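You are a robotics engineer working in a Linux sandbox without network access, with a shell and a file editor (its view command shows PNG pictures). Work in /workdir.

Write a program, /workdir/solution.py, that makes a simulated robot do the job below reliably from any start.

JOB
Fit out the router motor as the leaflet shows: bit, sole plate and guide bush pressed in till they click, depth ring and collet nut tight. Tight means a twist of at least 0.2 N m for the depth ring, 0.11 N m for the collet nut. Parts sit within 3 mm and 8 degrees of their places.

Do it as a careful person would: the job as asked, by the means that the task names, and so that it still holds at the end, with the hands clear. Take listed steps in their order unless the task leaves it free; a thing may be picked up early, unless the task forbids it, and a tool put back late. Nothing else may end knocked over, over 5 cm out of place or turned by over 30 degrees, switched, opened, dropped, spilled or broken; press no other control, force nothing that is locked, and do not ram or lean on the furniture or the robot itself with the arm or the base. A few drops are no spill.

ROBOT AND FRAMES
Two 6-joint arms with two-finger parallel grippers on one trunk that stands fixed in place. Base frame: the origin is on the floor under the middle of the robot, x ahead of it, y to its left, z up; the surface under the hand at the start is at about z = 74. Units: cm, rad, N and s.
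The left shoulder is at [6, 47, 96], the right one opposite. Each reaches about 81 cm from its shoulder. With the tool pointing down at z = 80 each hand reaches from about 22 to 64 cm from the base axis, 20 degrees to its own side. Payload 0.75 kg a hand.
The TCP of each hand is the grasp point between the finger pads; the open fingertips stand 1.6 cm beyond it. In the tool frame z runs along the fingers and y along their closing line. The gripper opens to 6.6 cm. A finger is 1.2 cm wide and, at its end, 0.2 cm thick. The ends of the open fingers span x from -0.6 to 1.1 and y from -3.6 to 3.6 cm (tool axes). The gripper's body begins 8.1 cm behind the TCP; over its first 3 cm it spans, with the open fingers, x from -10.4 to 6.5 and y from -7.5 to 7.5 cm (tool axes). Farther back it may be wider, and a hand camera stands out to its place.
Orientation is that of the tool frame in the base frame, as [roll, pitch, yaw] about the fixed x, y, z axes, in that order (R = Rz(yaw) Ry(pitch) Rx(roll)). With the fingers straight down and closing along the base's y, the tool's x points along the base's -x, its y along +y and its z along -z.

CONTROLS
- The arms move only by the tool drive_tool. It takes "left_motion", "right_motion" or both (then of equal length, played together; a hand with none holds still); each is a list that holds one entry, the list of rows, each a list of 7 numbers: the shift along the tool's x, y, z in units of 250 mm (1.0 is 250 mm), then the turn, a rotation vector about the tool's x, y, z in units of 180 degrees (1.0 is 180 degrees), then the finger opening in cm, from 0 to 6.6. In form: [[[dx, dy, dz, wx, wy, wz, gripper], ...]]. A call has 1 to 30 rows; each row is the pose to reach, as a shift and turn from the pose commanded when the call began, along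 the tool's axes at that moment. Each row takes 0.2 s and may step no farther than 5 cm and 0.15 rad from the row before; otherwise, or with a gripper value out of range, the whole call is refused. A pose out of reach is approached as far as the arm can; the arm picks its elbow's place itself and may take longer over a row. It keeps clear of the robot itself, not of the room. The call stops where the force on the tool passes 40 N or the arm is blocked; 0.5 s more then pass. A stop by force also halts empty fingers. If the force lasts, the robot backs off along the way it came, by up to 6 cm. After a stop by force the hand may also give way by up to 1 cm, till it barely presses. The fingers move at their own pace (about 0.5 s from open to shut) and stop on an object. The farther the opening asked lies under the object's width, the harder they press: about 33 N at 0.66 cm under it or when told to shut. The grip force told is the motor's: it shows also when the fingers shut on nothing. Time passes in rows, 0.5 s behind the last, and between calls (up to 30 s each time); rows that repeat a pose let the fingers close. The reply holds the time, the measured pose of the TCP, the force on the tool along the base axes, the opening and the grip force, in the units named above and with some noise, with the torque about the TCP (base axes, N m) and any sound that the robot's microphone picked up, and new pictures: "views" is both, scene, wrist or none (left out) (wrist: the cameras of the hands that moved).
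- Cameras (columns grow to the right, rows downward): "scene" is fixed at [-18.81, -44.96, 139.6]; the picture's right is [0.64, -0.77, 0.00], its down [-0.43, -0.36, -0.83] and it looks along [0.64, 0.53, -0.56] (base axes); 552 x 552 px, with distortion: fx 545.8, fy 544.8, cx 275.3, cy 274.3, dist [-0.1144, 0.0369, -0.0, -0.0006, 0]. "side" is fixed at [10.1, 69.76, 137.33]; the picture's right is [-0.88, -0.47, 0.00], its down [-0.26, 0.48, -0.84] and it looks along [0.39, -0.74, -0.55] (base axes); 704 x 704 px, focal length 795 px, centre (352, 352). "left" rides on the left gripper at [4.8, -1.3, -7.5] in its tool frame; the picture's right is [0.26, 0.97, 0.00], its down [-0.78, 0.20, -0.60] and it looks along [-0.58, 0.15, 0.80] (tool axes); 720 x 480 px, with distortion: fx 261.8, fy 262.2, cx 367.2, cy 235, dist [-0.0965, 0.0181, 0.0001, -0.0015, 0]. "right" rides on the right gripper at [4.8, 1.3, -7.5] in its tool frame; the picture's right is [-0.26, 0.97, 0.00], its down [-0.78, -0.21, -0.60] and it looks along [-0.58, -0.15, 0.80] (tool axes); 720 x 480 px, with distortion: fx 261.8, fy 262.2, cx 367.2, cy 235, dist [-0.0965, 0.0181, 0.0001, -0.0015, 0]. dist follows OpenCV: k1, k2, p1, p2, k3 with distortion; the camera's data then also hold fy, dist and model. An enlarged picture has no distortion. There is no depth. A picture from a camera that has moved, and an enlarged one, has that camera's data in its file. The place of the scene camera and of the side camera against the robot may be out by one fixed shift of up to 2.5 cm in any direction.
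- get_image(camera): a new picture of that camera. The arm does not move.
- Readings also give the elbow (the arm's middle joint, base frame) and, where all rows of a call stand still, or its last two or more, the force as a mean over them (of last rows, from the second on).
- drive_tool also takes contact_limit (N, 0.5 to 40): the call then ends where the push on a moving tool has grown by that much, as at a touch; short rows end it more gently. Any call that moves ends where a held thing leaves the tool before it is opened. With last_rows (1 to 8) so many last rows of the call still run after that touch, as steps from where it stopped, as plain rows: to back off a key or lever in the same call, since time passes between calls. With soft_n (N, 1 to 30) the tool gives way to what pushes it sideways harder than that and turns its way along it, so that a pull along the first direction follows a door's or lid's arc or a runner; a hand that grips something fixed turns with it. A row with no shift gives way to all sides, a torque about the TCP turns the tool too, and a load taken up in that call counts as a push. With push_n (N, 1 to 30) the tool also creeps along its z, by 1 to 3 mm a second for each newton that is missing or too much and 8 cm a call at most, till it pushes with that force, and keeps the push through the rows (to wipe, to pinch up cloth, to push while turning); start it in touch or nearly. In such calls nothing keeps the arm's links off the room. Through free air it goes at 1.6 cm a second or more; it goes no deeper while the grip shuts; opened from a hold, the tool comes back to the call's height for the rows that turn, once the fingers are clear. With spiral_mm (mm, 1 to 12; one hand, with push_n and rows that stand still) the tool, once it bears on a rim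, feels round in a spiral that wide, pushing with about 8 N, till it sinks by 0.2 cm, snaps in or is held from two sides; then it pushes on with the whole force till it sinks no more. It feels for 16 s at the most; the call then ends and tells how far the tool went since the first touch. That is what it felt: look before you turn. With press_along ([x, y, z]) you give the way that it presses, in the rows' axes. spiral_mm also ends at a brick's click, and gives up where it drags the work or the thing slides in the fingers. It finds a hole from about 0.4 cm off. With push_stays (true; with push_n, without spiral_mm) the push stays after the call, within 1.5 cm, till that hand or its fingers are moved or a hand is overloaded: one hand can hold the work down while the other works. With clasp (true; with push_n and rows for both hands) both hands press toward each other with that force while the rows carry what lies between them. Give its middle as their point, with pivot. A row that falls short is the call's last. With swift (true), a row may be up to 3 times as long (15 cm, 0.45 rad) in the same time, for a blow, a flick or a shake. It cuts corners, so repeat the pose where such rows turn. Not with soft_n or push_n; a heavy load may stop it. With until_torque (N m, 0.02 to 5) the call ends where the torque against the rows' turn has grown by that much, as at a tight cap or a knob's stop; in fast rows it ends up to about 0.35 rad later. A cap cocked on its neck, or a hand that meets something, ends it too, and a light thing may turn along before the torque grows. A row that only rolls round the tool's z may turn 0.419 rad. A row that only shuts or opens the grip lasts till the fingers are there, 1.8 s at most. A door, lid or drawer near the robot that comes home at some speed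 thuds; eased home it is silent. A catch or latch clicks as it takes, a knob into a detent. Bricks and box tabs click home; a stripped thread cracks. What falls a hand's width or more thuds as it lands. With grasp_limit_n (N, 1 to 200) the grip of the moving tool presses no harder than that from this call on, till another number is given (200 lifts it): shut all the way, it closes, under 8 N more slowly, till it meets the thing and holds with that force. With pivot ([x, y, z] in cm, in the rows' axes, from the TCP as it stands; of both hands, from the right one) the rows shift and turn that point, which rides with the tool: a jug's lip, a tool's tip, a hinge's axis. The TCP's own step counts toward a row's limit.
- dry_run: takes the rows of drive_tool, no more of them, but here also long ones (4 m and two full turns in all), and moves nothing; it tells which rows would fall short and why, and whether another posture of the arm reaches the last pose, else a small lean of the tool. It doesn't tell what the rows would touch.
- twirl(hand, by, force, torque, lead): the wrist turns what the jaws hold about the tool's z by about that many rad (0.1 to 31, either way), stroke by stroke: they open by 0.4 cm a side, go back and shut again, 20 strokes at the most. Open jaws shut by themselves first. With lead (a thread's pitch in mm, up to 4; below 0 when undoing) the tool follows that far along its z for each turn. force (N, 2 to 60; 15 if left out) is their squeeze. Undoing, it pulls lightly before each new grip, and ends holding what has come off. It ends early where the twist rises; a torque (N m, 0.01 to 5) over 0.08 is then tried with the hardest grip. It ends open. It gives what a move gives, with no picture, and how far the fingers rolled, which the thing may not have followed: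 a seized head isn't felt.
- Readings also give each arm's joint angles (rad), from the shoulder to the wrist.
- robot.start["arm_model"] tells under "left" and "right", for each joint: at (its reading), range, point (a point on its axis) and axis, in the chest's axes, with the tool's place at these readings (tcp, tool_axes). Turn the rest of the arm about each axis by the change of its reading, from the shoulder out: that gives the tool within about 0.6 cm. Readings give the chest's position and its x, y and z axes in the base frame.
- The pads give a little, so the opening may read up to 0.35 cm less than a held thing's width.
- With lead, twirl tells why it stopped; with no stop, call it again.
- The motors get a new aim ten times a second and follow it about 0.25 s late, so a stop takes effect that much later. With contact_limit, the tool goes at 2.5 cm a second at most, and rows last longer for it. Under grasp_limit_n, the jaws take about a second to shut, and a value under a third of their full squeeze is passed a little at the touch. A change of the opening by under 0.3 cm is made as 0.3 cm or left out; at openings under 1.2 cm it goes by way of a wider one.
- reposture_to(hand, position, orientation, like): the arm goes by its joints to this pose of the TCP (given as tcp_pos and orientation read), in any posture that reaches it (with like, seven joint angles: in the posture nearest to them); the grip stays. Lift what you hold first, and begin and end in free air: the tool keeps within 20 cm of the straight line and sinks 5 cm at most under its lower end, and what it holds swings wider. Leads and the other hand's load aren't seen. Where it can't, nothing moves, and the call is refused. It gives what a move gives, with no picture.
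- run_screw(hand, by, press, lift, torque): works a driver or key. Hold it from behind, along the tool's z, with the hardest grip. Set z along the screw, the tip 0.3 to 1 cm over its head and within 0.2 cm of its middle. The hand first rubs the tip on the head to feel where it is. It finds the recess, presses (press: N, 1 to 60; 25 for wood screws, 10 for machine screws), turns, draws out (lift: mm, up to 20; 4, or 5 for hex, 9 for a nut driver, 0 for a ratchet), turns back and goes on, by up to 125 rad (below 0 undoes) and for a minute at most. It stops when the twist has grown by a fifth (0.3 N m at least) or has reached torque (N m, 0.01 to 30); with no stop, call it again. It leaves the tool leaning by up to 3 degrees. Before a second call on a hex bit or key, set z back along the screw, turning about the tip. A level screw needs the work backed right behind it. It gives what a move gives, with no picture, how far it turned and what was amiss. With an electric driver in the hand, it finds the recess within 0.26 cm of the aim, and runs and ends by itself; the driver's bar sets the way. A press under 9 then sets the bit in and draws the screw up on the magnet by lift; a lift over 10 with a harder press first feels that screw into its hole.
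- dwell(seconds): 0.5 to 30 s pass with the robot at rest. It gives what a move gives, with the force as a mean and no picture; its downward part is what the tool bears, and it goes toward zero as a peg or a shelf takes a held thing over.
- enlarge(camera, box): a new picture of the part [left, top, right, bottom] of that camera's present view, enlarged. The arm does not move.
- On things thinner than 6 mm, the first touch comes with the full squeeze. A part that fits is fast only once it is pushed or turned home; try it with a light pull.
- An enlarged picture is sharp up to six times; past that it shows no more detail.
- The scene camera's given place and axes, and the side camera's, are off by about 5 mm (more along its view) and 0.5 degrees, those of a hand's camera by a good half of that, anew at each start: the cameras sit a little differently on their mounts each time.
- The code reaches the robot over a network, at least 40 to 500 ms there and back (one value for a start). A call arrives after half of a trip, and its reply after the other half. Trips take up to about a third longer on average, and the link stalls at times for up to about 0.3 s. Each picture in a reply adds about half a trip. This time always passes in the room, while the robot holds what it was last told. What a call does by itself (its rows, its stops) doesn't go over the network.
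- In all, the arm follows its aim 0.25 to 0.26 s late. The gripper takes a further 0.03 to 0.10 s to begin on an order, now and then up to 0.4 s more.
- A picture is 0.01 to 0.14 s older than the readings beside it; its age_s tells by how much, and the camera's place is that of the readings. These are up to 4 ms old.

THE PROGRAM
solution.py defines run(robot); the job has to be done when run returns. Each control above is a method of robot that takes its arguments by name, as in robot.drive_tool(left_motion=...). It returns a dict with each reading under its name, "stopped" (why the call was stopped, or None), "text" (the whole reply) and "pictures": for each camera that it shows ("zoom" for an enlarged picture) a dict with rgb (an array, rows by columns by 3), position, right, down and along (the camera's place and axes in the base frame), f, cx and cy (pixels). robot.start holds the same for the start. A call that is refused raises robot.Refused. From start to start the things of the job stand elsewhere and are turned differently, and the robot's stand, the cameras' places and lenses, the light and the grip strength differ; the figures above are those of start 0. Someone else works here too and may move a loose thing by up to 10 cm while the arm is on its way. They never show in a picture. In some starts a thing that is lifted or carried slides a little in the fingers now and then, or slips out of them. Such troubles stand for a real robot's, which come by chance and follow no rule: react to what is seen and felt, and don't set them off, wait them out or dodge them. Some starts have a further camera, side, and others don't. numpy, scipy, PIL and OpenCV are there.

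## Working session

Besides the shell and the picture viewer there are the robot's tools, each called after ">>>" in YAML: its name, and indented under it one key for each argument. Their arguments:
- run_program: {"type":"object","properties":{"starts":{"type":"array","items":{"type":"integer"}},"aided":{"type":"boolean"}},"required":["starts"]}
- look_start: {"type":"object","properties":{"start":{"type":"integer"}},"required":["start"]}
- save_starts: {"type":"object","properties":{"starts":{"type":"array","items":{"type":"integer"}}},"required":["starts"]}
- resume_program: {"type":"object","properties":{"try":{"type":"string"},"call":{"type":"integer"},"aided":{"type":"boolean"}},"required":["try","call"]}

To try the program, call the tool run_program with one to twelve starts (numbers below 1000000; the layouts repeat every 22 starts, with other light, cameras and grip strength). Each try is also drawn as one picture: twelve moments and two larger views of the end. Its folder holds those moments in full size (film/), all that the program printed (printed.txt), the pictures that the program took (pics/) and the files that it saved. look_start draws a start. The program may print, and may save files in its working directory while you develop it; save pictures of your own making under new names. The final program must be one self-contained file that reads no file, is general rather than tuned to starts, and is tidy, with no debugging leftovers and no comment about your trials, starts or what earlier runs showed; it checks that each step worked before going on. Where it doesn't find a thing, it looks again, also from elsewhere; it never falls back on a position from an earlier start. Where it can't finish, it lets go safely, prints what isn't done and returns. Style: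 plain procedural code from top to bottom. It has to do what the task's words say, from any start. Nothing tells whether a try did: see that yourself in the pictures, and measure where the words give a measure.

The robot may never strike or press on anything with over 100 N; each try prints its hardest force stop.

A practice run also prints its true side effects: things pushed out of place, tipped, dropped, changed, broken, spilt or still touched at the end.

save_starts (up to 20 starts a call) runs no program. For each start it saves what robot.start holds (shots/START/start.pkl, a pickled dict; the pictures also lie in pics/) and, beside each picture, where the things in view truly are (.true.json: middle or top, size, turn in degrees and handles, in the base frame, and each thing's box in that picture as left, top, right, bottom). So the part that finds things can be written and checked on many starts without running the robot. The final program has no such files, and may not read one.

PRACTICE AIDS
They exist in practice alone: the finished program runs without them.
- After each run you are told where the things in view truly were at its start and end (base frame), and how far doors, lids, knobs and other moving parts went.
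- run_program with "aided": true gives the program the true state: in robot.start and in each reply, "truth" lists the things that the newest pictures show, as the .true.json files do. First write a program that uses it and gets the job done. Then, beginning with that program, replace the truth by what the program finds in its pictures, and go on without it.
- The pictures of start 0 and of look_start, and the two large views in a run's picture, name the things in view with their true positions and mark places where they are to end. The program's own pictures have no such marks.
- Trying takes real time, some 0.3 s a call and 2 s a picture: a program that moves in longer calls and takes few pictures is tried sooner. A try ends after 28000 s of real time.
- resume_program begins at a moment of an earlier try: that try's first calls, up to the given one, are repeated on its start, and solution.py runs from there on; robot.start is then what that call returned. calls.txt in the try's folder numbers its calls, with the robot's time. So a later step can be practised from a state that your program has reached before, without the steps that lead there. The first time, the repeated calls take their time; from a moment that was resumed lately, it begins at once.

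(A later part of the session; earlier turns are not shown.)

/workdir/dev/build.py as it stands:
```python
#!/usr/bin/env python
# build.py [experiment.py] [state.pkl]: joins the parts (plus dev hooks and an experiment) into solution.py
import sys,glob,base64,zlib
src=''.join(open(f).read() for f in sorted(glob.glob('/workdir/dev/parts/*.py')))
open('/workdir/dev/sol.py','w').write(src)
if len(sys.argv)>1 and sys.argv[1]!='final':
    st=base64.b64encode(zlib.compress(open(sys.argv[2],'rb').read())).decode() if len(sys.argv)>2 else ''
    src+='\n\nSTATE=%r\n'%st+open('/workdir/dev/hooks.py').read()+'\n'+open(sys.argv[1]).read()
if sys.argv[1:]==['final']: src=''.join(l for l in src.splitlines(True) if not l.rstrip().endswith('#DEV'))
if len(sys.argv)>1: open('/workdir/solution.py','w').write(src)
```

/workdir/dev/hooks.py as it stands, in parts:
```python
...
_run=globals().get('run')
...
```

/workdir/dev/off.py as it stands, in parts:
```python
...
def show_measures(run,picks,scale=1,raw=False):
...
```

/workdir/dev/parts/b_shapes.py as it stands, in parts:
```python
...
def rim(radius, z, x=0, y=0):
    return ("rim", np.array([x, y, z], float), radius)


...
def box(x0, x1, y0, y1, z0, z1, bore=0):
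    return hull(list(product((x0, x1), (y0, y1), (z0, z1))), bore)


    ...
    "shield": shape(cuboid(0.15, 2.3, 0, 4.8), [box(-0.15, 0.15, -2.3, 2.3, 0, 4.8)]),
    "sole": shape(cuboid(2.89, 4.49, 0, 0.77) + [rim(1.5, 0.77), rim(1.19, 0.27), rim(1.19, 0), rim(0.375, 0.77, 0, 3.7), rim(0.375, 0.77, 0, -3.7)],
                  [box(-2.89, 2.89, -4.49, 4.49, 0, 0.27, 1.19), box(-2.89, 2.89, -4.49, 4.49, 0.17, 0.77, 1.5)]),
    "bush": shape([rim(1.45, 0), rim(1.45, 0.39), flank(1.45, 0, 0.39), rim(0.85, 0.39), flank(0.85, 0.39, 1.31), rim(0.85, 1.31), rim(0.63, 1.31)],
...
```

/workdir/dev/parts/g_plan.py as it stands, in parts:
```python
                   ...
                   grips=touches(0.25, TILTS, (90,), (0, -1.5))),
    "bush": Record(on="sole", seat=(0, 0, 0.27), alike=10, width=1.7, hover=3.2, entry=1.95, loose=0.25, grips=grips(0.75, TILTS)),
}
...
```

>>> resume_program:
  try: "029_start0"
  call: 772

```text
start 0: the program ran to its end; ended at 1203 s after 177 calls; force stops 0; side effects: none; picture: runs/032_start0/film.png
truly, at the start (base frame, cm): collet middle [40.4, -30.8, 75.3], turned -179.0 degrees; router base middle [31.2, 23.5, 78.8], turned 74.0 degrees; chip shield middle [47.0, -24.8, 76.9], turned -3.0 degrees; depth ring middle [32.5, -0.5, 74.7], turned 117.0 degrees; collet nut middle [33.2, -14.2, 75.1], turned -5.0 degrees; template bit middle [47.2, -19.7, 77.6], turned -93.0 degrees; sole plate middle [47.4, 30.1, 75.8], turned -51.0 degrees; guide bush middle [31.4, -26.1, 74.7], turned -121.0 degrees; collet block middle [47.2, -19.7, 74.9], turned -93.0 degrees; leaflet middle [67.1, 4.9, 87.3], turned -96.0 degrees; sole rest middle [47.4, 30.1, 74.7], turned -51.0 degrees
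truly, at the end (base frame, cm): router base middle [47.5, -1.0, 88.7], turned -90.0 degrees; chip shield middle [45.1, -1.0, 90.5], turned 90.0 degrees; depth ring middle [47.5, -1.0, 83.2], turned 167.0 degrees; template bit middle [47.5, -1.0, 92.0], turned -39.0 degrees; sole plate middle [47.5, -1.0, 93.4], turned -90.0 degrees; guide bush middle [47.5, -1.0, 94.0], turned -150.0 degrees; sole rest middle [47.4, 30.1, 74.7], turned -51.0 degrees; collet block middle [47.0, -19.8, 74.9], turned -93.0 degrees
[775 t=1018 r=2] PLAN bush (np.float64(1.2), 'right', 'tilt 35', '')
[778 t=1028 r=6] look 0.81 [ 0.05  0.07  0.16  0.    0.   -0.  ]
[780 t=1030 r=8] look 0.82 [ 0.01  0.02  0.    0.    0.   -0.  ]
[790 t=1040 r=12] gripped 1.53 32.7 [ 0.01  0.06 -0.02 -0.4   0.2  -0.  ]
[792 t=1042 r=14] load 0.82 (0.82) open 1.53 slip [-0.02  0.21  0.01  0.7  -0.   -0.  ] at  []
[792 t=1042 r=14] insert bush right [1.343] heading 61 True
[796 t=1050 r=22] load 0.75 (0.75) open 1.53 slip [-0.04 -0.06 -0.08 -0.3   0.2   0.  ] at [-0.11 -0.21  2.75 -0.6   0.6  60.1 ] [(0.64, array([ 0.08, -0.01,  0.07])), (0.64, array([ 0.01, -0.01,  0.07]))]
[799 t=1053 r=25] load 0.76 (0.76) open 1.53 slip [-0.01 -0.03  0.01  0.2  -0.3   0.  ] at [ 0.02 -0.02  2.98  0.2  -0.2  60.2 ] [(0.64, array([ 0.07, -0.  ,  0.07])), (0.61, array([0.01, 0.03, 0.05]))]
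[806 t=1060 r=30] short 0.01 [[-3.0, -4.0, -0.0, -0.0, -1.0, 4.0], [-2.0, -0.0, 6.0, 4.0, 2.0, 11.0]] [2.2 2.2 0.4]
[818 t=1071 r=39] height 0.24 [-0.1 -0.6  2. ]
[820 t=1071 r=41] load 0.75 (0.75) open 1.53 slip [ 0.01  0.01  0.01 -0.1   0.4  -0.  ] at [ 0.02  0.02  0.25 -0.3  -0.1  59.9 ] [(0.74, array([ 0.06, -0.02,  0.06])), (0.68, array([0.04, 0.04, 0.02]))]
[823 t=1075 r=44] locate bush left 0.82 [-0.03 -0.02  0.24 -0.   -0.1  -0.  ] 0.74 [ 0.04 -0.02  0.06]
[823 t=1075 r=44] checkpoint bush_on
[823 t=1075 r=44] press bush right -0.017943026545567786 29.999999999999993 clicks 0
[826 t=1082 r=47] locate bush right 0.81 [-0.05 -0.03  0.27  0.1  -0.3  -0.  ] 0.75 [0.08 0.01 0.01]
   [853 drive_tool t=1106.6] None ['heard: snap']
[853 t=1107 r=61] pressed 26.0 [ 4.1  3.5 20.9] sunk 0.17
[856 t=1110 r=64] locate bush right 0.81 [-0.02 -0.02  0.16  0.   -0.3  -0.  ] 0.75 [0.07 0.03 0.03]
[882 t=1135 r=78] pressed 32.0 [-3.  -4.1 23.3] sunk 0.08
[885 t=1138 r=81] locate bush right 0.80 [-0.02  0.    0.15  0.1  -0.3  -0.  ] 0.73 [0.07 0.02 0.03]
[912 t=1164 r=98] pressed 37.0 [ 0.4 -0.3 34.8] sunk 0.06
[915 t=1167 r=101] locate bush right 0.81 [-0.03 -0.03  0.17  0.1  -0.2  -0.  ] 0.74 [0.06 0.02 0.02]
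[945 t=1196 r=119] pressed 37.0 [ 0.9  0.7 37.5] sunk 0.07
[948 t=1198 r=122] locate bush right 0.80 [-0.03 -0.02  0.17  0.   -0.2  -0.  ] 0.72 [0.05 0.03 0.03]
[948 t=1198 r=122] FIT bush False
[949 t=1203 r=123] end
```

```bash
cd /workdir/dev && python - <<'E'
from off import *
show_measures('032_start0',[2,3,5],raw=True)
E
```

```text
(no output)
```

View /workdir/tmp/a.png

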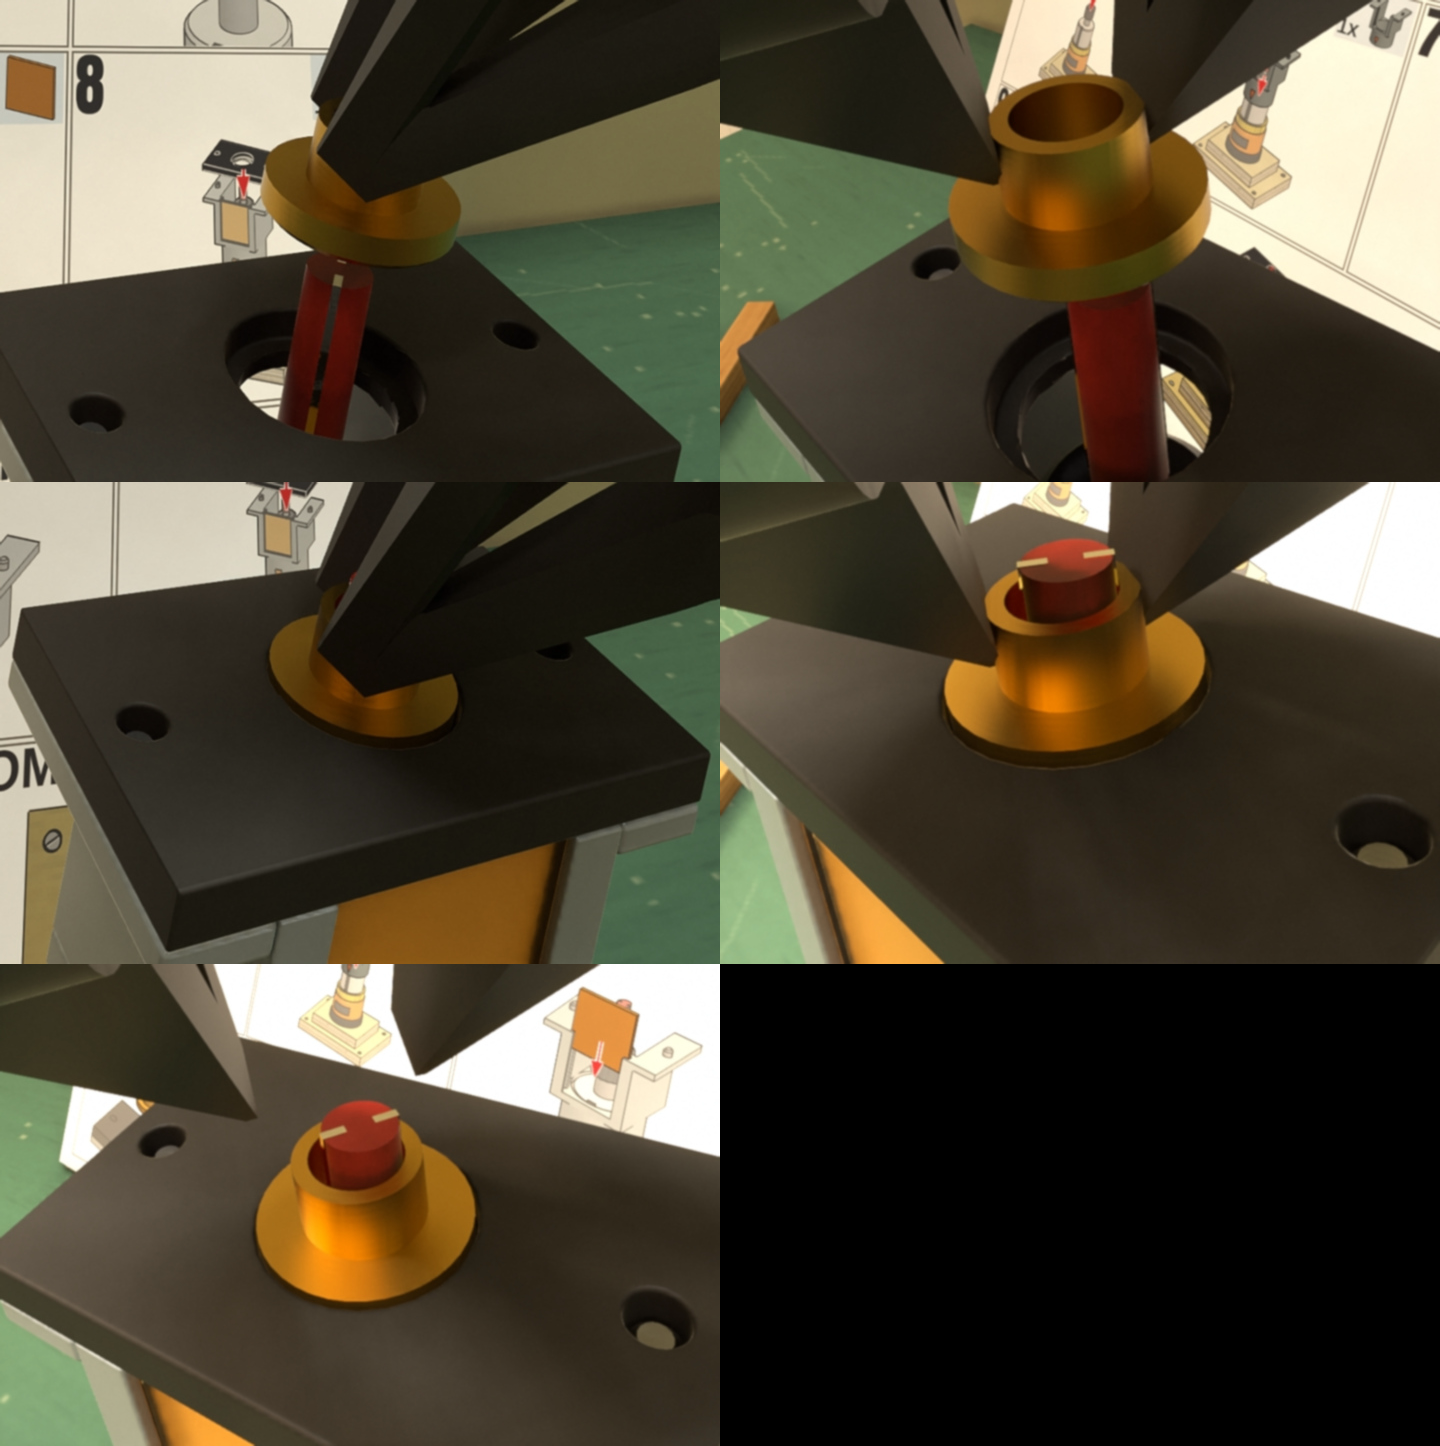

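```bash
cd /workdir/dev && python - <<'E'
p='parts/g_plan.py'; s=open(p).read()
s=s.replace('seat=(0, 0, 0.27), alike=10, width=1.7, hover=3.2, entry=1.95, loose=0.25','seat=(0, 0, 0.4), alike=10, width=1.7, hover=3.2, entry=1.82, loose=0.1')
open(p,'w').write(s)
p='parts/b_shapes.py'; s=open(p).read()
s=s.replace('rim(1.19, 0.27)','rim(1.19, 0.38)').replace('box(-2.89, 2.89, -4.49, 4.49, 0, 0.27, 1.19), box(-2.89, 2.89, -4.49, 4.49, 0.17, 0.77, 1.5)','box(-2.89, 2.89, -4.49, 4.49, 0, 0.38, 1.19), box(-2.89, 2.89, -4.49, 4.49, 0.28, 0.77, 1.5)')
open(p,'w').write(s)
E
cat > full.py <<'E'
def experiment(robot): _run(robot)
E
python build.py full.py
```

```text
(no output)
```

>>> run_program:
  starts: [1,2,3,4]

```text
start 1: the program ran to its end; ended at 424 s after 308 calls; force stops 8, the hardest at 62 N; side effects: none; picture: runs/033_start1/film.png
truly, at the start (base frame, cm): collet middle [32.6, -4.8, 75.3], turned -22.0 degrees; router base middle [38.8, 28.1, 78.8], turned 55.0 degrees; chip shield middle [50.6, -16.8, 76.9], turned -3.0 degrees; depth ring middle [41.6, -8.2, 74.7], turned -176.0 degrees; collet nut middle [32.5, 13.2, 75.1], turned -135.0 degrees; template bit middle [50.9, -11.7, 77.6], turned -93.0 degrees; sole plate middle [57.1, 39.5, 75.8], turned -91.0 degrees; guide bush middle [34.4, 7.6, 74.7], turned -168.0 degrees; collet block middle [50.9, -11.7, 74.9], turned -93.0 degrees
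truly, at the end (base frame, cm): collet middle [32.6, -4.8, 75.3], turned -22.0 degrees; router base middle [38.8, 28.1, 78.8], turned 55.0 degrees; chip shield middle [50.6, -16.8, 76.9], turned -3.0 degrees; depth ring middle [47.5, 9.0, 83.2], turned -166.0 degrees; collet nut middle [32.5, 13.2, 75.1], turned -135.0 degrees; template bit middle [50.9, -11.7, 77.6], turned -93.0 degrees; sole plate middle [57.1, 39.5, 75.8], turned -91.0 degrees; guide bush middle [34.4, 7.6, 74.7], turned -168.0 degrees; leaflet middle [69.0, 10.0, 87.3], turned -89.0 degrees; collet block middle [50.9, -11.7, 74.9], turned -93.0 degrees; sole rest middle [57.1, 39.5, 74.7], turned -91.0 degrees; scrap tray middle [49.0, -59.5, 75.2], turned -90.0 degrees
1.1), 'left', 'tilt 50', '')
   [297 drive_tool t=410.3] stopped in row 3 (left hand): the force on the tool passed its limit at 45 N (the readings are from after the stop); the commanded pose is now the measured one ['stopped in row 3 (left hand): the force on the tool passed its limit at 45 N (the readings are from after the stop); the commanded pose is now the measured one']
[298 t=411 r=248] PLAN collet (np.float64(1.1), 'left', 'tilt 50', '')
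   [299 drive_tool t=412.9] stopped in row 4 (left hand): the force on the tool passed its limit at 62 N (the readings are from after the stop); the commanded pose is now the measured one ['stopped in row 4 (left hand): the force on the tool passed its limit at 62 N (the readings are from after the stop); the commanded pose is now the measured one']
[300 t=414 r=250] PLAN collet (np.float64(1.1), 'left', 'tilt 50', '')
   [301 drive_tool t=415.6] stopped in row 4 (left hand): the force on the tool passed its limit at 45 N (the readings are from after the stop); the commanded pose is now the measured one ['stopped in row 4 (left hand): the force on the tool passed its limit at 45 N (the readings are from after the stop); the commanded pose is now the measured one']
[302 t=416 r=251] PLAN collet (np.float64(1.1), 'left', 'tilt 50', '')
   [303 drive_tool t=418.3] stopped in row 3 (left hand): the force on the tool passed its limit at 46 N (the readings are from after the stop); the commanded pose is now the measured one ['stopped in row 3 (left hand): the force on the tool passed its limit at 46 N (the readings are from after the stop); the commanded pose is now the measured one']
[304 t=419 r=253] PLAN collet (np.float64(1.1), 'left', 'tilt 50', '')
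   [305 drive_tool t=421.1] stopped in row 4 (left hand): the force on the tool passed its limit at 54 N (the readings are from after the stop); the commanded pose is now the measured one ['stopped in row 4 (left hand): the force on the tool passed its limit at 54 N (the readings are from after the stop); the commanded pose is now the measured one']
   [307 drive_tool t=423.5] stopped in row 4 (left hand): the force on the tool passed its limit at 55 N (the readings are from after the stop); the commanded pose is now the measured one ['stopped in row 4 (left hand): the force on the tool passed its limit at 55 N (the readings are from after the stop); the commanded pose is now the measured one']
Not done: collet, nut, bit, base, shield, sole, bush
[308 t=424 r=255] end

start 2: the program ran to its end; ended at 440 s after 297 calls; force stops 0; side effects: none; picture: runs/033_start2/film.png
truly, at the start (base frame, cm): collet middle [30.4, -3.4, 75.3], turned -26.0 degrees; router base middle [66.5, 28.8, 78.8], turned -117.0 degrees; chip shield middle [36.8, -27.0, 76.9], turned -11.0 degrees; depth ring middle [49.2, 15.3, 74.7], turned 114.0 degrees; collet nut middle [46.7, -15.1, 75.1], turned -36.0 degrees; template bit middle [37.8, -22.1, 77.6], turned -101.0 degrees; sole plate middle [50.2, 32.1, 75.8], turned -65.0 degrees; guide bush middle [33.2, -9.7, 74.7], turned 0.0 degrees; collet block middle [37.8, -22.1, 74.9], turned -101.0 degrees; sole rest middle [50.2, 32.1, 74.7], turned -65.0 degrees
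truly, at the end (base frame, cm): collet middle [30.4, -3.4, 75.3], turned -26.0 degrees; router base middle [66.5, 28.8, 78.8], turned -117.0 degrees; chip shield middle [36.8, -27.0, 76.9], turned -11.0 degrees; depth ring middle [47.5, -1.0, 83.2], turned 76.0 degrees; collet nut middle [46.7, -15.1, 75.1], turned -36.0 degrees; template bit middle [37.8, -22.1, 77.6], turned -101.0 degrees; sole plate middle [50.2, 32.1, 75.8], turned -65.0 degrees; guide bush middle [33.2, -9.7, 74.7], turned 0.0 degrees; collet block middle [37.8, -22.1, 74.9], turned -101.0 degrees; sole rest middle [50.2, 32.1, 74.7], turned -65.0 degrees
4 r=201] locate ring right 0.63 [ 0.   -0.05  0.26  0.    0.2  -0.  ] 0.85 [-0.14 -0.07  0.01]
[227 t=340 r=214] open 5.75: 0.07 0.06 0.11 0.25 0.14 open 5.75
[231 t=347 r=217] locate ring right 0.65 [ 0.01 -0.02  0.15  0.3  -0.   -0.  ] 0.84 [-0.12 -0.04  0.01]
[249 t=375 r=233] open 5.81: 0.36 0.16 0.20 0.13 0.24 0.18 0.16 0.27 0.32 0.31 open 5.78
[253 t=382 r=236] locate ring right 0.65 [ 0.   -0.05  0.06  0.2  -0.1  -0.  ] 0.84 [-0.13 -0.05  0.03]
[264 t=395 r=242] open 5.78: 0.22 0.52 open 5.75
[268 t=400 r=245] locate ring right 0.64 [ 0.01 -0.02  0.05  0.4   0.   -0.  ] 0.85 [-0.12 -0.03  0.01]
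[278 t=411 r=250] open 5.75: 0.91 open 5.72
[281 t=415 r=252] checkpoint ring
[281 t=415 r=252] PLAN collet (np.float64(1.1), 'left', 'tilt 50', '')
   [282 drive_tool t=419.0] None ["left hand out of reach, approached as far as the arm can: row 15 (row 15: the arm would meet the robot's body; short by 1.7 cm and 0.035 rad)"]
[283 t=420 r=254] PLAN collet (np.float64(1.1), 'left', 'tilt 50', '')
   [284 drive_tool t=421.0] None ["left hand out of reach, approached as far as the arm can: row 1 (row 1: the arm would meet the robot's body; short by 1.2 cm and 0.017 rad)"]
[285 t=422 r=255] PLAN collet (np.float64(1.1), 'left', 'tilt 50', '')
   [286 drive_tool t=423.0] None ["left hand out of reach, approached as far as the arm can: row 1 (row 1: the arm would meet the robot's body; short by 1.3 cm and 0.017 rad)"]
[287 t=424 r=256] PLAN collet (np.float64(1.1), 'left', 'tilt 50', '')
   [288 drive_tool t=425.0] None ["left hand out of reach, approached as far as the arm can: row 1 (row 1: the arm would meet the robot's body; short by 1.0 cm and 0.017 rad)"]
[289 t=426 r=257] PLAN collet (np.float64(1.1), 'left', 'tilt 50', '')
   [290 drive_tool t=427.0] None ["left hand out of reach, approached as far as the arm can: row 1 (row 1: the arm would meet the robot's body; short by 0.9 cm and 0.017 rad)"]
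[291 t=428 r=258] PLAN collet (np.float64(1.1), 'left', 'tilt 50', '')
   [292 drive_tool t=428.9] None ["left hand out of reach, approached as far as the arm can: row 1 (row 1: the arm would meet the robot's body; short by 0.8 cm and 0.017 rad)"]
[293 t=430 r=259] PLAN collet (np.float64(1.1), 'left', 'tilt 50', '')
   [294 drive_tool t=430.9] None ["left hand out of reach, approached as far as the arm can: row 1 (row 1: the arm would meet the robot's body; short by 1.0 cm and 0.017 rad)"]
Not done: collet, nut, bit, base, shield, sole, bush
[297 t=440 r=264] end

start 3: the program ran to its end; ended at 1248 s after 940 calls; force stops 1, the hardest at 47 N; side effects: none; picture: runs/033_start3/film.png
truly, at the start (base frame, cm): collet middle [35.2, -27.9, 75.3], turned 80.0 degrees; router base middle [33.4, 6.1, 78.8], turned 153.0 degrees; chip shield middle [50.6, -26.1, 76.9], turned 10.0 degrees; depth ring middle [49.1, 15.4, 74.7], turned -33.0 degrees; collet nut middle [63.6, -34.6, 75.1], turned -97.0 degrees; template bit middle [49.7, -21.1, 77.6], turned -80.0 degrees; sole plate middle [48.4, 31.1, 75.8], turned -75.0 degrees; guide bush middle [37.7, -21.3, 74.7], turned 123.0 degrees; sole rest middle [48.4, 31.1, 74.7], turned -75.0 degrees; collet block middle [49.7, -21.1, 74.9], turned -80.0 degrees; leaflet middle [69.8, 3.7, 87.3], turned -90.0 degrees
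truly, at the end (base frame, cm): collet middle [47.5, -1.0, 90.1], turned 73.0 degrees; router base middle [47.5, -1.0, 88.7], turned -89.0 degrees; chip shield middle [45.0, -1.0, 90.5], turned 91.0 degrees; depth ring middle [47.5, -1.0, 83.2], turned 37.0 degrees; collet nut middle [47.5, -1.0, 90.7], turned -46.0 degrees; template bit middle [47.5, -1.0, 92.0], turned -120.0 degrees; sole plate middle [47.5, -1.0, 93.4], turned -89.0 degrees; guide bush middle [47.5, -1.0, 94.0], turned 83.0 degrees; sole rest middle [48.4, 31.1, 74.7], turned -75.0 degrees; collet block middle [49.6, -21.2, 74.9], turned -81.0 degrees
truly, parts that move: door lever turns from 0 (shut) to 40 (open) degrees: -0 at the start, -0 to -0 on the way, -0 at the end
 0.01, -0.06,  0.12])), (0.76, array([-0.08,  0.01,  0.09]))]
[833 t=1126 r=691] locate sole right 0.78 [-0.02 -0.02  0.14  0.1  -0.3  -0.  ] 0.75 [-0.06  0.02  0.1 ]
[833 t=1126 r=691] checkpoint sole_on
[833 t=1126 r=691] press sole right -1.6403156134227177 29.999999999999993 clicks 0
[836 t=1134 r=695] locate sole right 0.68 [-0.02 -0.03  0.23 -0.5  -0.5   0.  ] 0.74 [-0.13  0.05  0.08]
   [862 drive_tool t=1157.9] None ['heard: snap']
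[862 t=1158 r=710] pressed 26.0 [-1.4 -0.9 23.3] sunk 0.16
[865 t=1161 r=713] locate sole right 0.73 [ 0.01 -0.03  0.14 -0.2  -0.5   0.1 ] 0.75 [-0.03  0.09  0.02]
[865 t=1161 r=713] checkpoint sole
[865 t=1161 r=713] PLAN bush (np.float64(1.0), 'right', 'tilt 35', '')
[867 t=1166 r=715] look 0.80 [ 0.01  0.01  0.16  0.    0.   -0.  ]
[869 t=1168 r=717] look 0.80 [-0.02 -0.02  0.02  0.    0.   -0.  ]
[878 t=1177 r=720] gripped 1.53 32.7 [ 0.11 -0.01 -0.05 -0.2   0.3  -0.  ]
[880 t=1179 r=722] load 0.81 (0.81) open 1.53 slip [-0.04 -0.05  0.03 -0.4   0.3  -0.  ] at  []
[880 t=1179 r=723] insert bush right [1.146] heading 50 True
[884 t=1188 r=730] load 0.69 (0.69) open 1.53 slip [ 0.03  0.07 -0.13  0.4  -0.2   0.  ] at [-0.09  0.02  2.71  0.3   0.4  50.1 ] [(0.6, array([-0.01,  0.  ,  0.07])), (0.57, array([-0.09, -0.05,  0.21]))]
[887 t=1191 r=734] load 0.65 (0.65) open 1.53 slip [ 0.   -0.02 -0.01  0.1  -0.2   0.  ] at [ 0.03  0.02  2.74  0.1  -0.1  50.1 ] [(0.6, array([-0.01,  0.  ,  0.07])), (0.57, array([-0.08, -0.09,  0.22]))]
[895 t=1199 r=738] short 0.06 [[3.0, -0.0, 3.0, 2.0, -1.0, -2.0, 1.0], [11.0, 7.0, 4.0, 3.0, -1.0, -3.0, 3.0]] [ 0.4  1.  -0.2]
[905 t=1207 r=745] height 0.14 [3.9 3.6 1.9]
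[907 t=1207 r=747] load 0.79 (0.79) open 1.53 slip [ 0.03 -0.02 -0.02 -0.4   0.6  -0.  ] at [-0.03 -0.02  0.12 -0.3   0.1  50.2 ] [(0.68, array([-0.04, -0.01,  0.09])), (0.71, array([-0.05,  0.01,  0.14]))]
[910 t=1212 r=750] locate bush left 0.82 [-0.03 -0.01  0.12 -0.   -0.   -0.  ] 0.71 [-0.03 -0.    0.08]
[910 t=1212 r=750] checkpoint bush_on
[910 t=1212 r=750] press bush right -0.017968888224619617 29.999999999999993 clicks 0
[913 t=1219 r=753] locate bush right 0.81 [-0.02 -0.02  0.13 -0.   -0.3  -0.  ] 0.73 [-0.02  0.02  0.14]
   [936 drive_tool t=1240.5] None ['heard: snap']
[936 t=1240 r=767] pressed 26.0 [-1.  -1.4 21.7] sunk 0.16
[939 t=1243 r=770] locate bush right 0.81 [-0.02  0.    0.03 -0.1  -0.1  -0.  ] 0.78 [0.01 0.02 0.13]
[939 t=1243 r=770] checkpoint bush
The router is fitted out.
[940 t=1248 r=771] end

start 4: the program ran to its end; ended at 151 s after 87 calls; force stops 0; side effects: none; picture: runs/033_start4/film.png
truly, at the start (base frame, cm): collet middle [32.3, -4.1, 75.3], turned 22.0 degrees; router base middle [34.1, 25.1, 78.8], turned 76.0 degrees; chip shield middle [45.0, -26.0, 76.9], turned 0.0 degrees; depth ring middle [30.3, 10.0, 74.7], turned -145.0 degrees; collet nut middle [31.8, -16.5, 75.1], turned -152.0 degrees; template bit middle [45.0, -21.0, 77.6], turned -90.0 degrees; sole plate middle [47.9, 31.8, 75.8], turned -77.0 degrees; guide bush middle [34.9, -23.5, 74.7], turned -173.0 degrees; collet block middle [45.0, -21.0, 74.9], turned -90.0 degrees; leaflet middle [61.2, 3.7, 87.3], turned -93.0 degrees; sole rest middle [47.9, 31.8, 74.7], turned -77.0 degrees
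truly, at the end (base frame, cm): collet middle [32.3, -4.1, 75.3], turned 22.0 degrees; router base middle [34.1, 25.1, 78.8], turned 76.0 degrees; chip shield middle [45.0, -26.0, 76.9], turned 0.0 degrees; depth ring middle [30.3, 10.0, 74.7], turned -145.0 degrees; collet nut middle [31.8, -16.5, 75.1], turned -152.0 degrees; template bit middle [45.0, -21.0, 77.6], turned -90.0 degrees; sole plate middle [47.9, 31.8, 75.8], turned -77.0 degrees; guide bush middle [34.9, -23.5, 74.7], turned -173.0 degrees; sole rest middle [47.9, 31.8, 74.7], turned -77.0 degrees; collet block middle [45.0, -21.0, 74.9], turned -90.0 degrees
truly, parts that move: door lever turns from 0 (shut) to 40 (open) degrees: -0 at the start, -0 to -0 on the way, -0 at the end
[34 t=74 r=46] calibrated [42.46 -0.92 73.89  0.    0.    0.1 ]
[71 t=122 r=82] survey {'leaflet': [61.35, 3.52, -3.9], 'wall': [74.0, 0.0, 0.0], 'block': [44.95, -20.97, 0.1], 'sole': [47.88, 31.85, 13.3], 'ring': [30.15, 10.04, -0.0], 'base': [34.01, 25.2, 166.2], 'nut': [31.68, -16.42, -0.0], 'bush': [34.9, -23.44, 0.0], 'collet': [32.17, -4.01, -0.0], 'rest': [47.88, 31.85, 13.3], 'bit': [44.95, -20.97, 0.1], 'shield': [44.96, -26.07, 90.1]}
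[71 t=122 r=82] PLAN ring (np.float64(0.5), 'right', 'tilt 50', '')
   [72 drive_tool t=129.3] None ["right hand out of reach, approached as far as the arm can: row 16 (row 16: the arm would meet the robot's body; short by 1.3 cm and 0.0 rad)"]
[73 t=130 r=85] PLAN ring (np.float64(0.5), 'right', 'tilt 50', '')
   [74 drive_tool t=131.5] None ["right hand out of reach, approached as far as the arm can: row 1 (row 1: the arm would meet the robot's body; short by 1.1 cm and 0.0 rad)"]
[75 t=132 r=86] PLAN ring (np.float64(0.5), 'right', 'tilt 50', '')
   [76 drive_tool t=133.6] None ["right hand out of reach, approached as far as the arm can: row 1 (row 1: the arm would meet the robot's body; short by 1.0 cm and 0.0 rad)"]
[77 t=135 r=87] PLAN ring (np.float64(0.5), 'right', 'tilt 50', '')
   [78 drive_tool t=135.8] None ["right hand out of reach, approached as far as the arm can: row 1 (row 1: the arm would meet the robot's body; short by 1.0 cm and 0.0 rad)"]
[79 t=137 r=89] PLAN ring (np.float64(0.5), 'right', 'tilt 50', '')
   [80 drive_tool t=138.1] None ["right hand out of reach, approached as far as the arm can: row 1 (row 1: the arm would meet the robot's body; short by 0.9 cm and 0.0 rad)"]
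[81 t=139 r=90] PLAN ring (np.float64(0.5), 'right', 'tilt 50', '')
   [82 drive_tool t=140.2] None ["right hand out of reach, approached as far as the arm can: row 1 (row 1: the arm would meet the robot's body; short by 1.0 cm and 0.0 rad)"]
[83 t=141 r=91] PLAN ring (np.float64(0.5), 'right', 'tilt 50', '')
   [84 drive_tool t=142.4] None ["right hand out of reach, approached as far as the arm can: row 1 (row 1: the arm would meet the robot's body; short by 0.9 cm and 0.0 rad)"]
Not done: ring, collet, nut, bit, base, shield, sole, bush
[87 t=150 r=95] end
```

```bash
ls /workdir/runs | tail -5
```

```text
032_start0
033_start1
033_start2
033_start3
033_start4
```

```bash
cd /workdir/runs && cut -c1-250 033_start1/printed.txt | head -60
```

```text
[35 t=70 r=46] calibrated [46.71  9.35 73.71  0.    0.    0.6 ]
[72 t=112 r=81] survey {'leaflet': [68.4, 10.48, 0.6], 'wall': [78.8, 0.0, 0.0], 'block': [50.4, -11.34, -2.8], 'sole': [55.96, 39.99, -0.2], 'ring': [40.98, -7.88, -0.0], 'base': [37.67, 28.38, 145.7], 'nut': [31.52, 13.39, -0.0], 'bush': [33.49, 7.
[72 t=112 r=81] PLAN ring (np.float64(0.6), 'left', 'tilt 40', '')
[74 t=120 r=85] look 0.62 [ 0.05 -0.16  0.17  0.    0.    0.  ]
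[76 t=122 r=87] look 0.68 [0.02 0.02 0.03 0.   0.   0.  ]
[86 t=133 r=91] gripped 5.80 32.7 [-0.    0.04  0.11 -0.2   0.4   0.  ]
[88 t=135 r=93] load 0.63 (0.63) open 5.80 slip [ 0.06  0.1  -0.02 -0.2  -0.5  -0.  ] at  []
[88 t=135 r=93] insert ring left [0.705] heading 290 True
[92 t=143 r=100] load 0.67 (0.67) open 5.80 slip [-0.06  0.06 -0.1  -0.1   0.1   0.  ] at [ -0.08   0.12   9.26   0.1    0.   -70.2 ] [(0.79, array([-0.07, -0.03,  0.1 ])), (0.79, array([-0.14, -0.06,  0.07]))]
[95 t=145 r=103] load 0.65 (0.65) open 5.80 slip [ 0.02  0.01  0.01  0.   -0.2  -0.  ] at [  0.12  -0.17   6.6    0.1   -0.3  -70.3 ] [(0.76, array([-0.02, -0.13,  0.09])), (0.76, array([-0.15, -0.05,  0.03]))]
[111 t=159 r=111] short -0.05 [[4.0, 2.0, -7.0, -2.0, 2.0, 3.0, 0.0, -2.0, 9.0, 7.0], [5.0, 3.0, -3.0, -8.0, -0.0, -0.0, 0.0, 3.0, -2.0, -4.0]] [-0.3  0.2  0.1]
[135 t=179 r=124] height 0.65 [1.7 0.4 1.7]
[137 t=179 r=125] load 0.57 (0.57) open 5.80 slip [-0.04 -0.03 -0.08 -0.2   0.6   0.  ] at [ -0.03  -0.01   0.57  -0.5   -0.2  -70.1 ] [(0.83, array([-0.05, -0.13,  0.1 ])), (0.84, array([-0.09, -0.04,  0.05]))]
[140 t=183 r=128] locate ring right 0.68 [-0.01  0.01  0.59  0.    0.2  -0.  ] 0.82 [-0.1  -0.04  0.05]
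[140 t=183 r=128] checkpoint ring_on
[141 t=187 r=129] stroke left [ 30.  35. -85.]
[143 t=194 r=133] locate ring left 0.57 [-0.02 -0.    0.62  0.1   0.   -0.  ] 0.81 [-0.06  0.    0.09]
[155 t=213 r=144] open 5.72: 0.08 0.02 0.05 0.05 0.10 open 5.72
[159 t=220 r=148] locate ring left 0.58 [-0.01 -0.03  0.52 -0.1  -0.   -0.  ] 0.81 [-0.07  0.02  0.08]
[177 t=243 r=159] open 5.83: -0.04 0.07 -0.01 -0.00 0.08 open 5.83
[181 t=250 r=163] locate ring left 0.58 [-0.01 -0.03  0.42 -0.    0.2  -0.  ] 0.81 [-0.08 -0.01  0.1 ]
[194 t=270 r=174] open 5.70: 0.00 0.08 0.01 -0.06 -0.05 open 5.70
[198 t=277 r=178] locate ring left 0.57 [-0.03 -0.04  0.34 -0.    0.2  -0.  ] 0.82 [-0.06  0.01  0.1 ]
[213 t=298 r=190] open 5.72: 0.04 0.08 -0.02 0.05 0.06 open 5.70
[217 t=305 r=193] locate ring left 0.57 [-0.02 -0.04  0.21 -0.7   0.1  -0.  ] 0.82 [-0.06  0.03  0.09]
[234 t=327 r=204] open 5.83: 0.10 0.12 0.02 0.01 0.11 open 5.83
[238 t=334 r=208] locate ring left 0.57 [-0.01 -0.03  0.12 -0.3  -0.2  -0.  ] 0.82 [-0.06  0.01  0.06]
[260 t=366 r=226] open 5.72: 0.13 0.09 0.08 0.01 0.05 0.05 0.03 0.06 0.15 0.26 0.30 0.35 open 5.70
[264 t=373 r=230] locate ring left 0.60 [-0.04 -0.01  0.02 -0.1   0.6  -0.  ] 0.81 [-0.08  0.01  0.09]
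[275 t=385 r=235] open 5.75: 0.91 open 5.80
[279 t=388 r=237] locate ring left 0.59 [-0.04 -0.02  0.03 -0.2   0.6   0.  ] 0.81 [-0.08  0.01  0.07]
[289 t=399 r=242] open 5.72: 0.85 open 5.80
[292 t=403 r=244] checkpoint ring
[292 t=403 r=244] PLAN collet (np.float64(1.1), 'left', 'tilt 50', '')
   [293 drive_tool t=404.9] stopped in row 4 (left hand): the force on the tool passed its limit at 42 N (the readings are from after the stop); the commanded pose is now the measured one ['stopped in row 4 (left hand): the force on the tool passed i
[294 t=406 r=245] PLAN collet (np.float64(1.1), 'left', 'tilt 50', '')
   [295 drive_tool t=407.5] stopped in row 5 (left hand): the force on the tool passed its limit at 40 N (the readings are from after the stop); the commanded pose is now the measured one ['stopped in row 5 (left hand): the force on the tool passed i
[296 t=408 r=247] PLAN collet (np.float64(1.1), 'left', 'tilt 50', '')
   [297 drive_tool t=410.3] stopped in row 3 (left hand): the force on the tool passed its limit at 45 N (the readings are from after the stop); the commanded pose is now the measured one ['stopped in row 3 (left hand): the force on the tool passed i
[298 t=411 r=248] PLAN collet (np.float64(1.1), 'left', 'tilt 50', '')
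   [299 drive_tool t=412.9] stopped in row 4 (left hand): the force on the tool passed its limit at 62 N (the readings are from after the stop); the commanded pose is now the measured one ['stopped in row 4 (left hand): the force on the tool passed i
[300 t=414 r=250] PLAN collet (np.float64(1.1), 'left', 'tilt 50', '')
   [301 drive_tool t=415.6] stopped in row 4 (left hand): the force on the tool passed its limit at 45 N (the readings are from after the stop); the commanded pose is now the measured one ['stopped in row 4 (left hand): the force on the tool passed i
[302 t=416 r=251] PLAN collet (np.float64(1.1), 'left', 'tilt 50', '')
   [303 drive_tool t=418.3] stopped in row 3 (left hand): the force on the tool passed its limit at 46 N (the readings are from after the stop); the commanded pose is now the measured one ['stopped in row 3 (left hand): the force on the tool passed i
[304 t=419 r=253] PLAN collet (np.float64(1.1), 'left', 'tilt 50', '')
   [305 drive_tool t=421.1] stopped in row 4 (left hand): the force on the tool passed its limit at 54 N (the readings are from after the stop); the commanded pose is now the measured one ['stopped in row 4 (left hand): the force on the tool passed i
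   [307 drive_tool t=423.5] stopped in row 4 (left hand): the force on the tool passed its limit at 55 N (the readings are from after the stop); the commanded pose is now the measured one ['stopped in row 4 (left hand): the force on the tool passed i
Not done: collet, nut, bit, base, shield, sole, bush
[308 t=424 r=255] end
```

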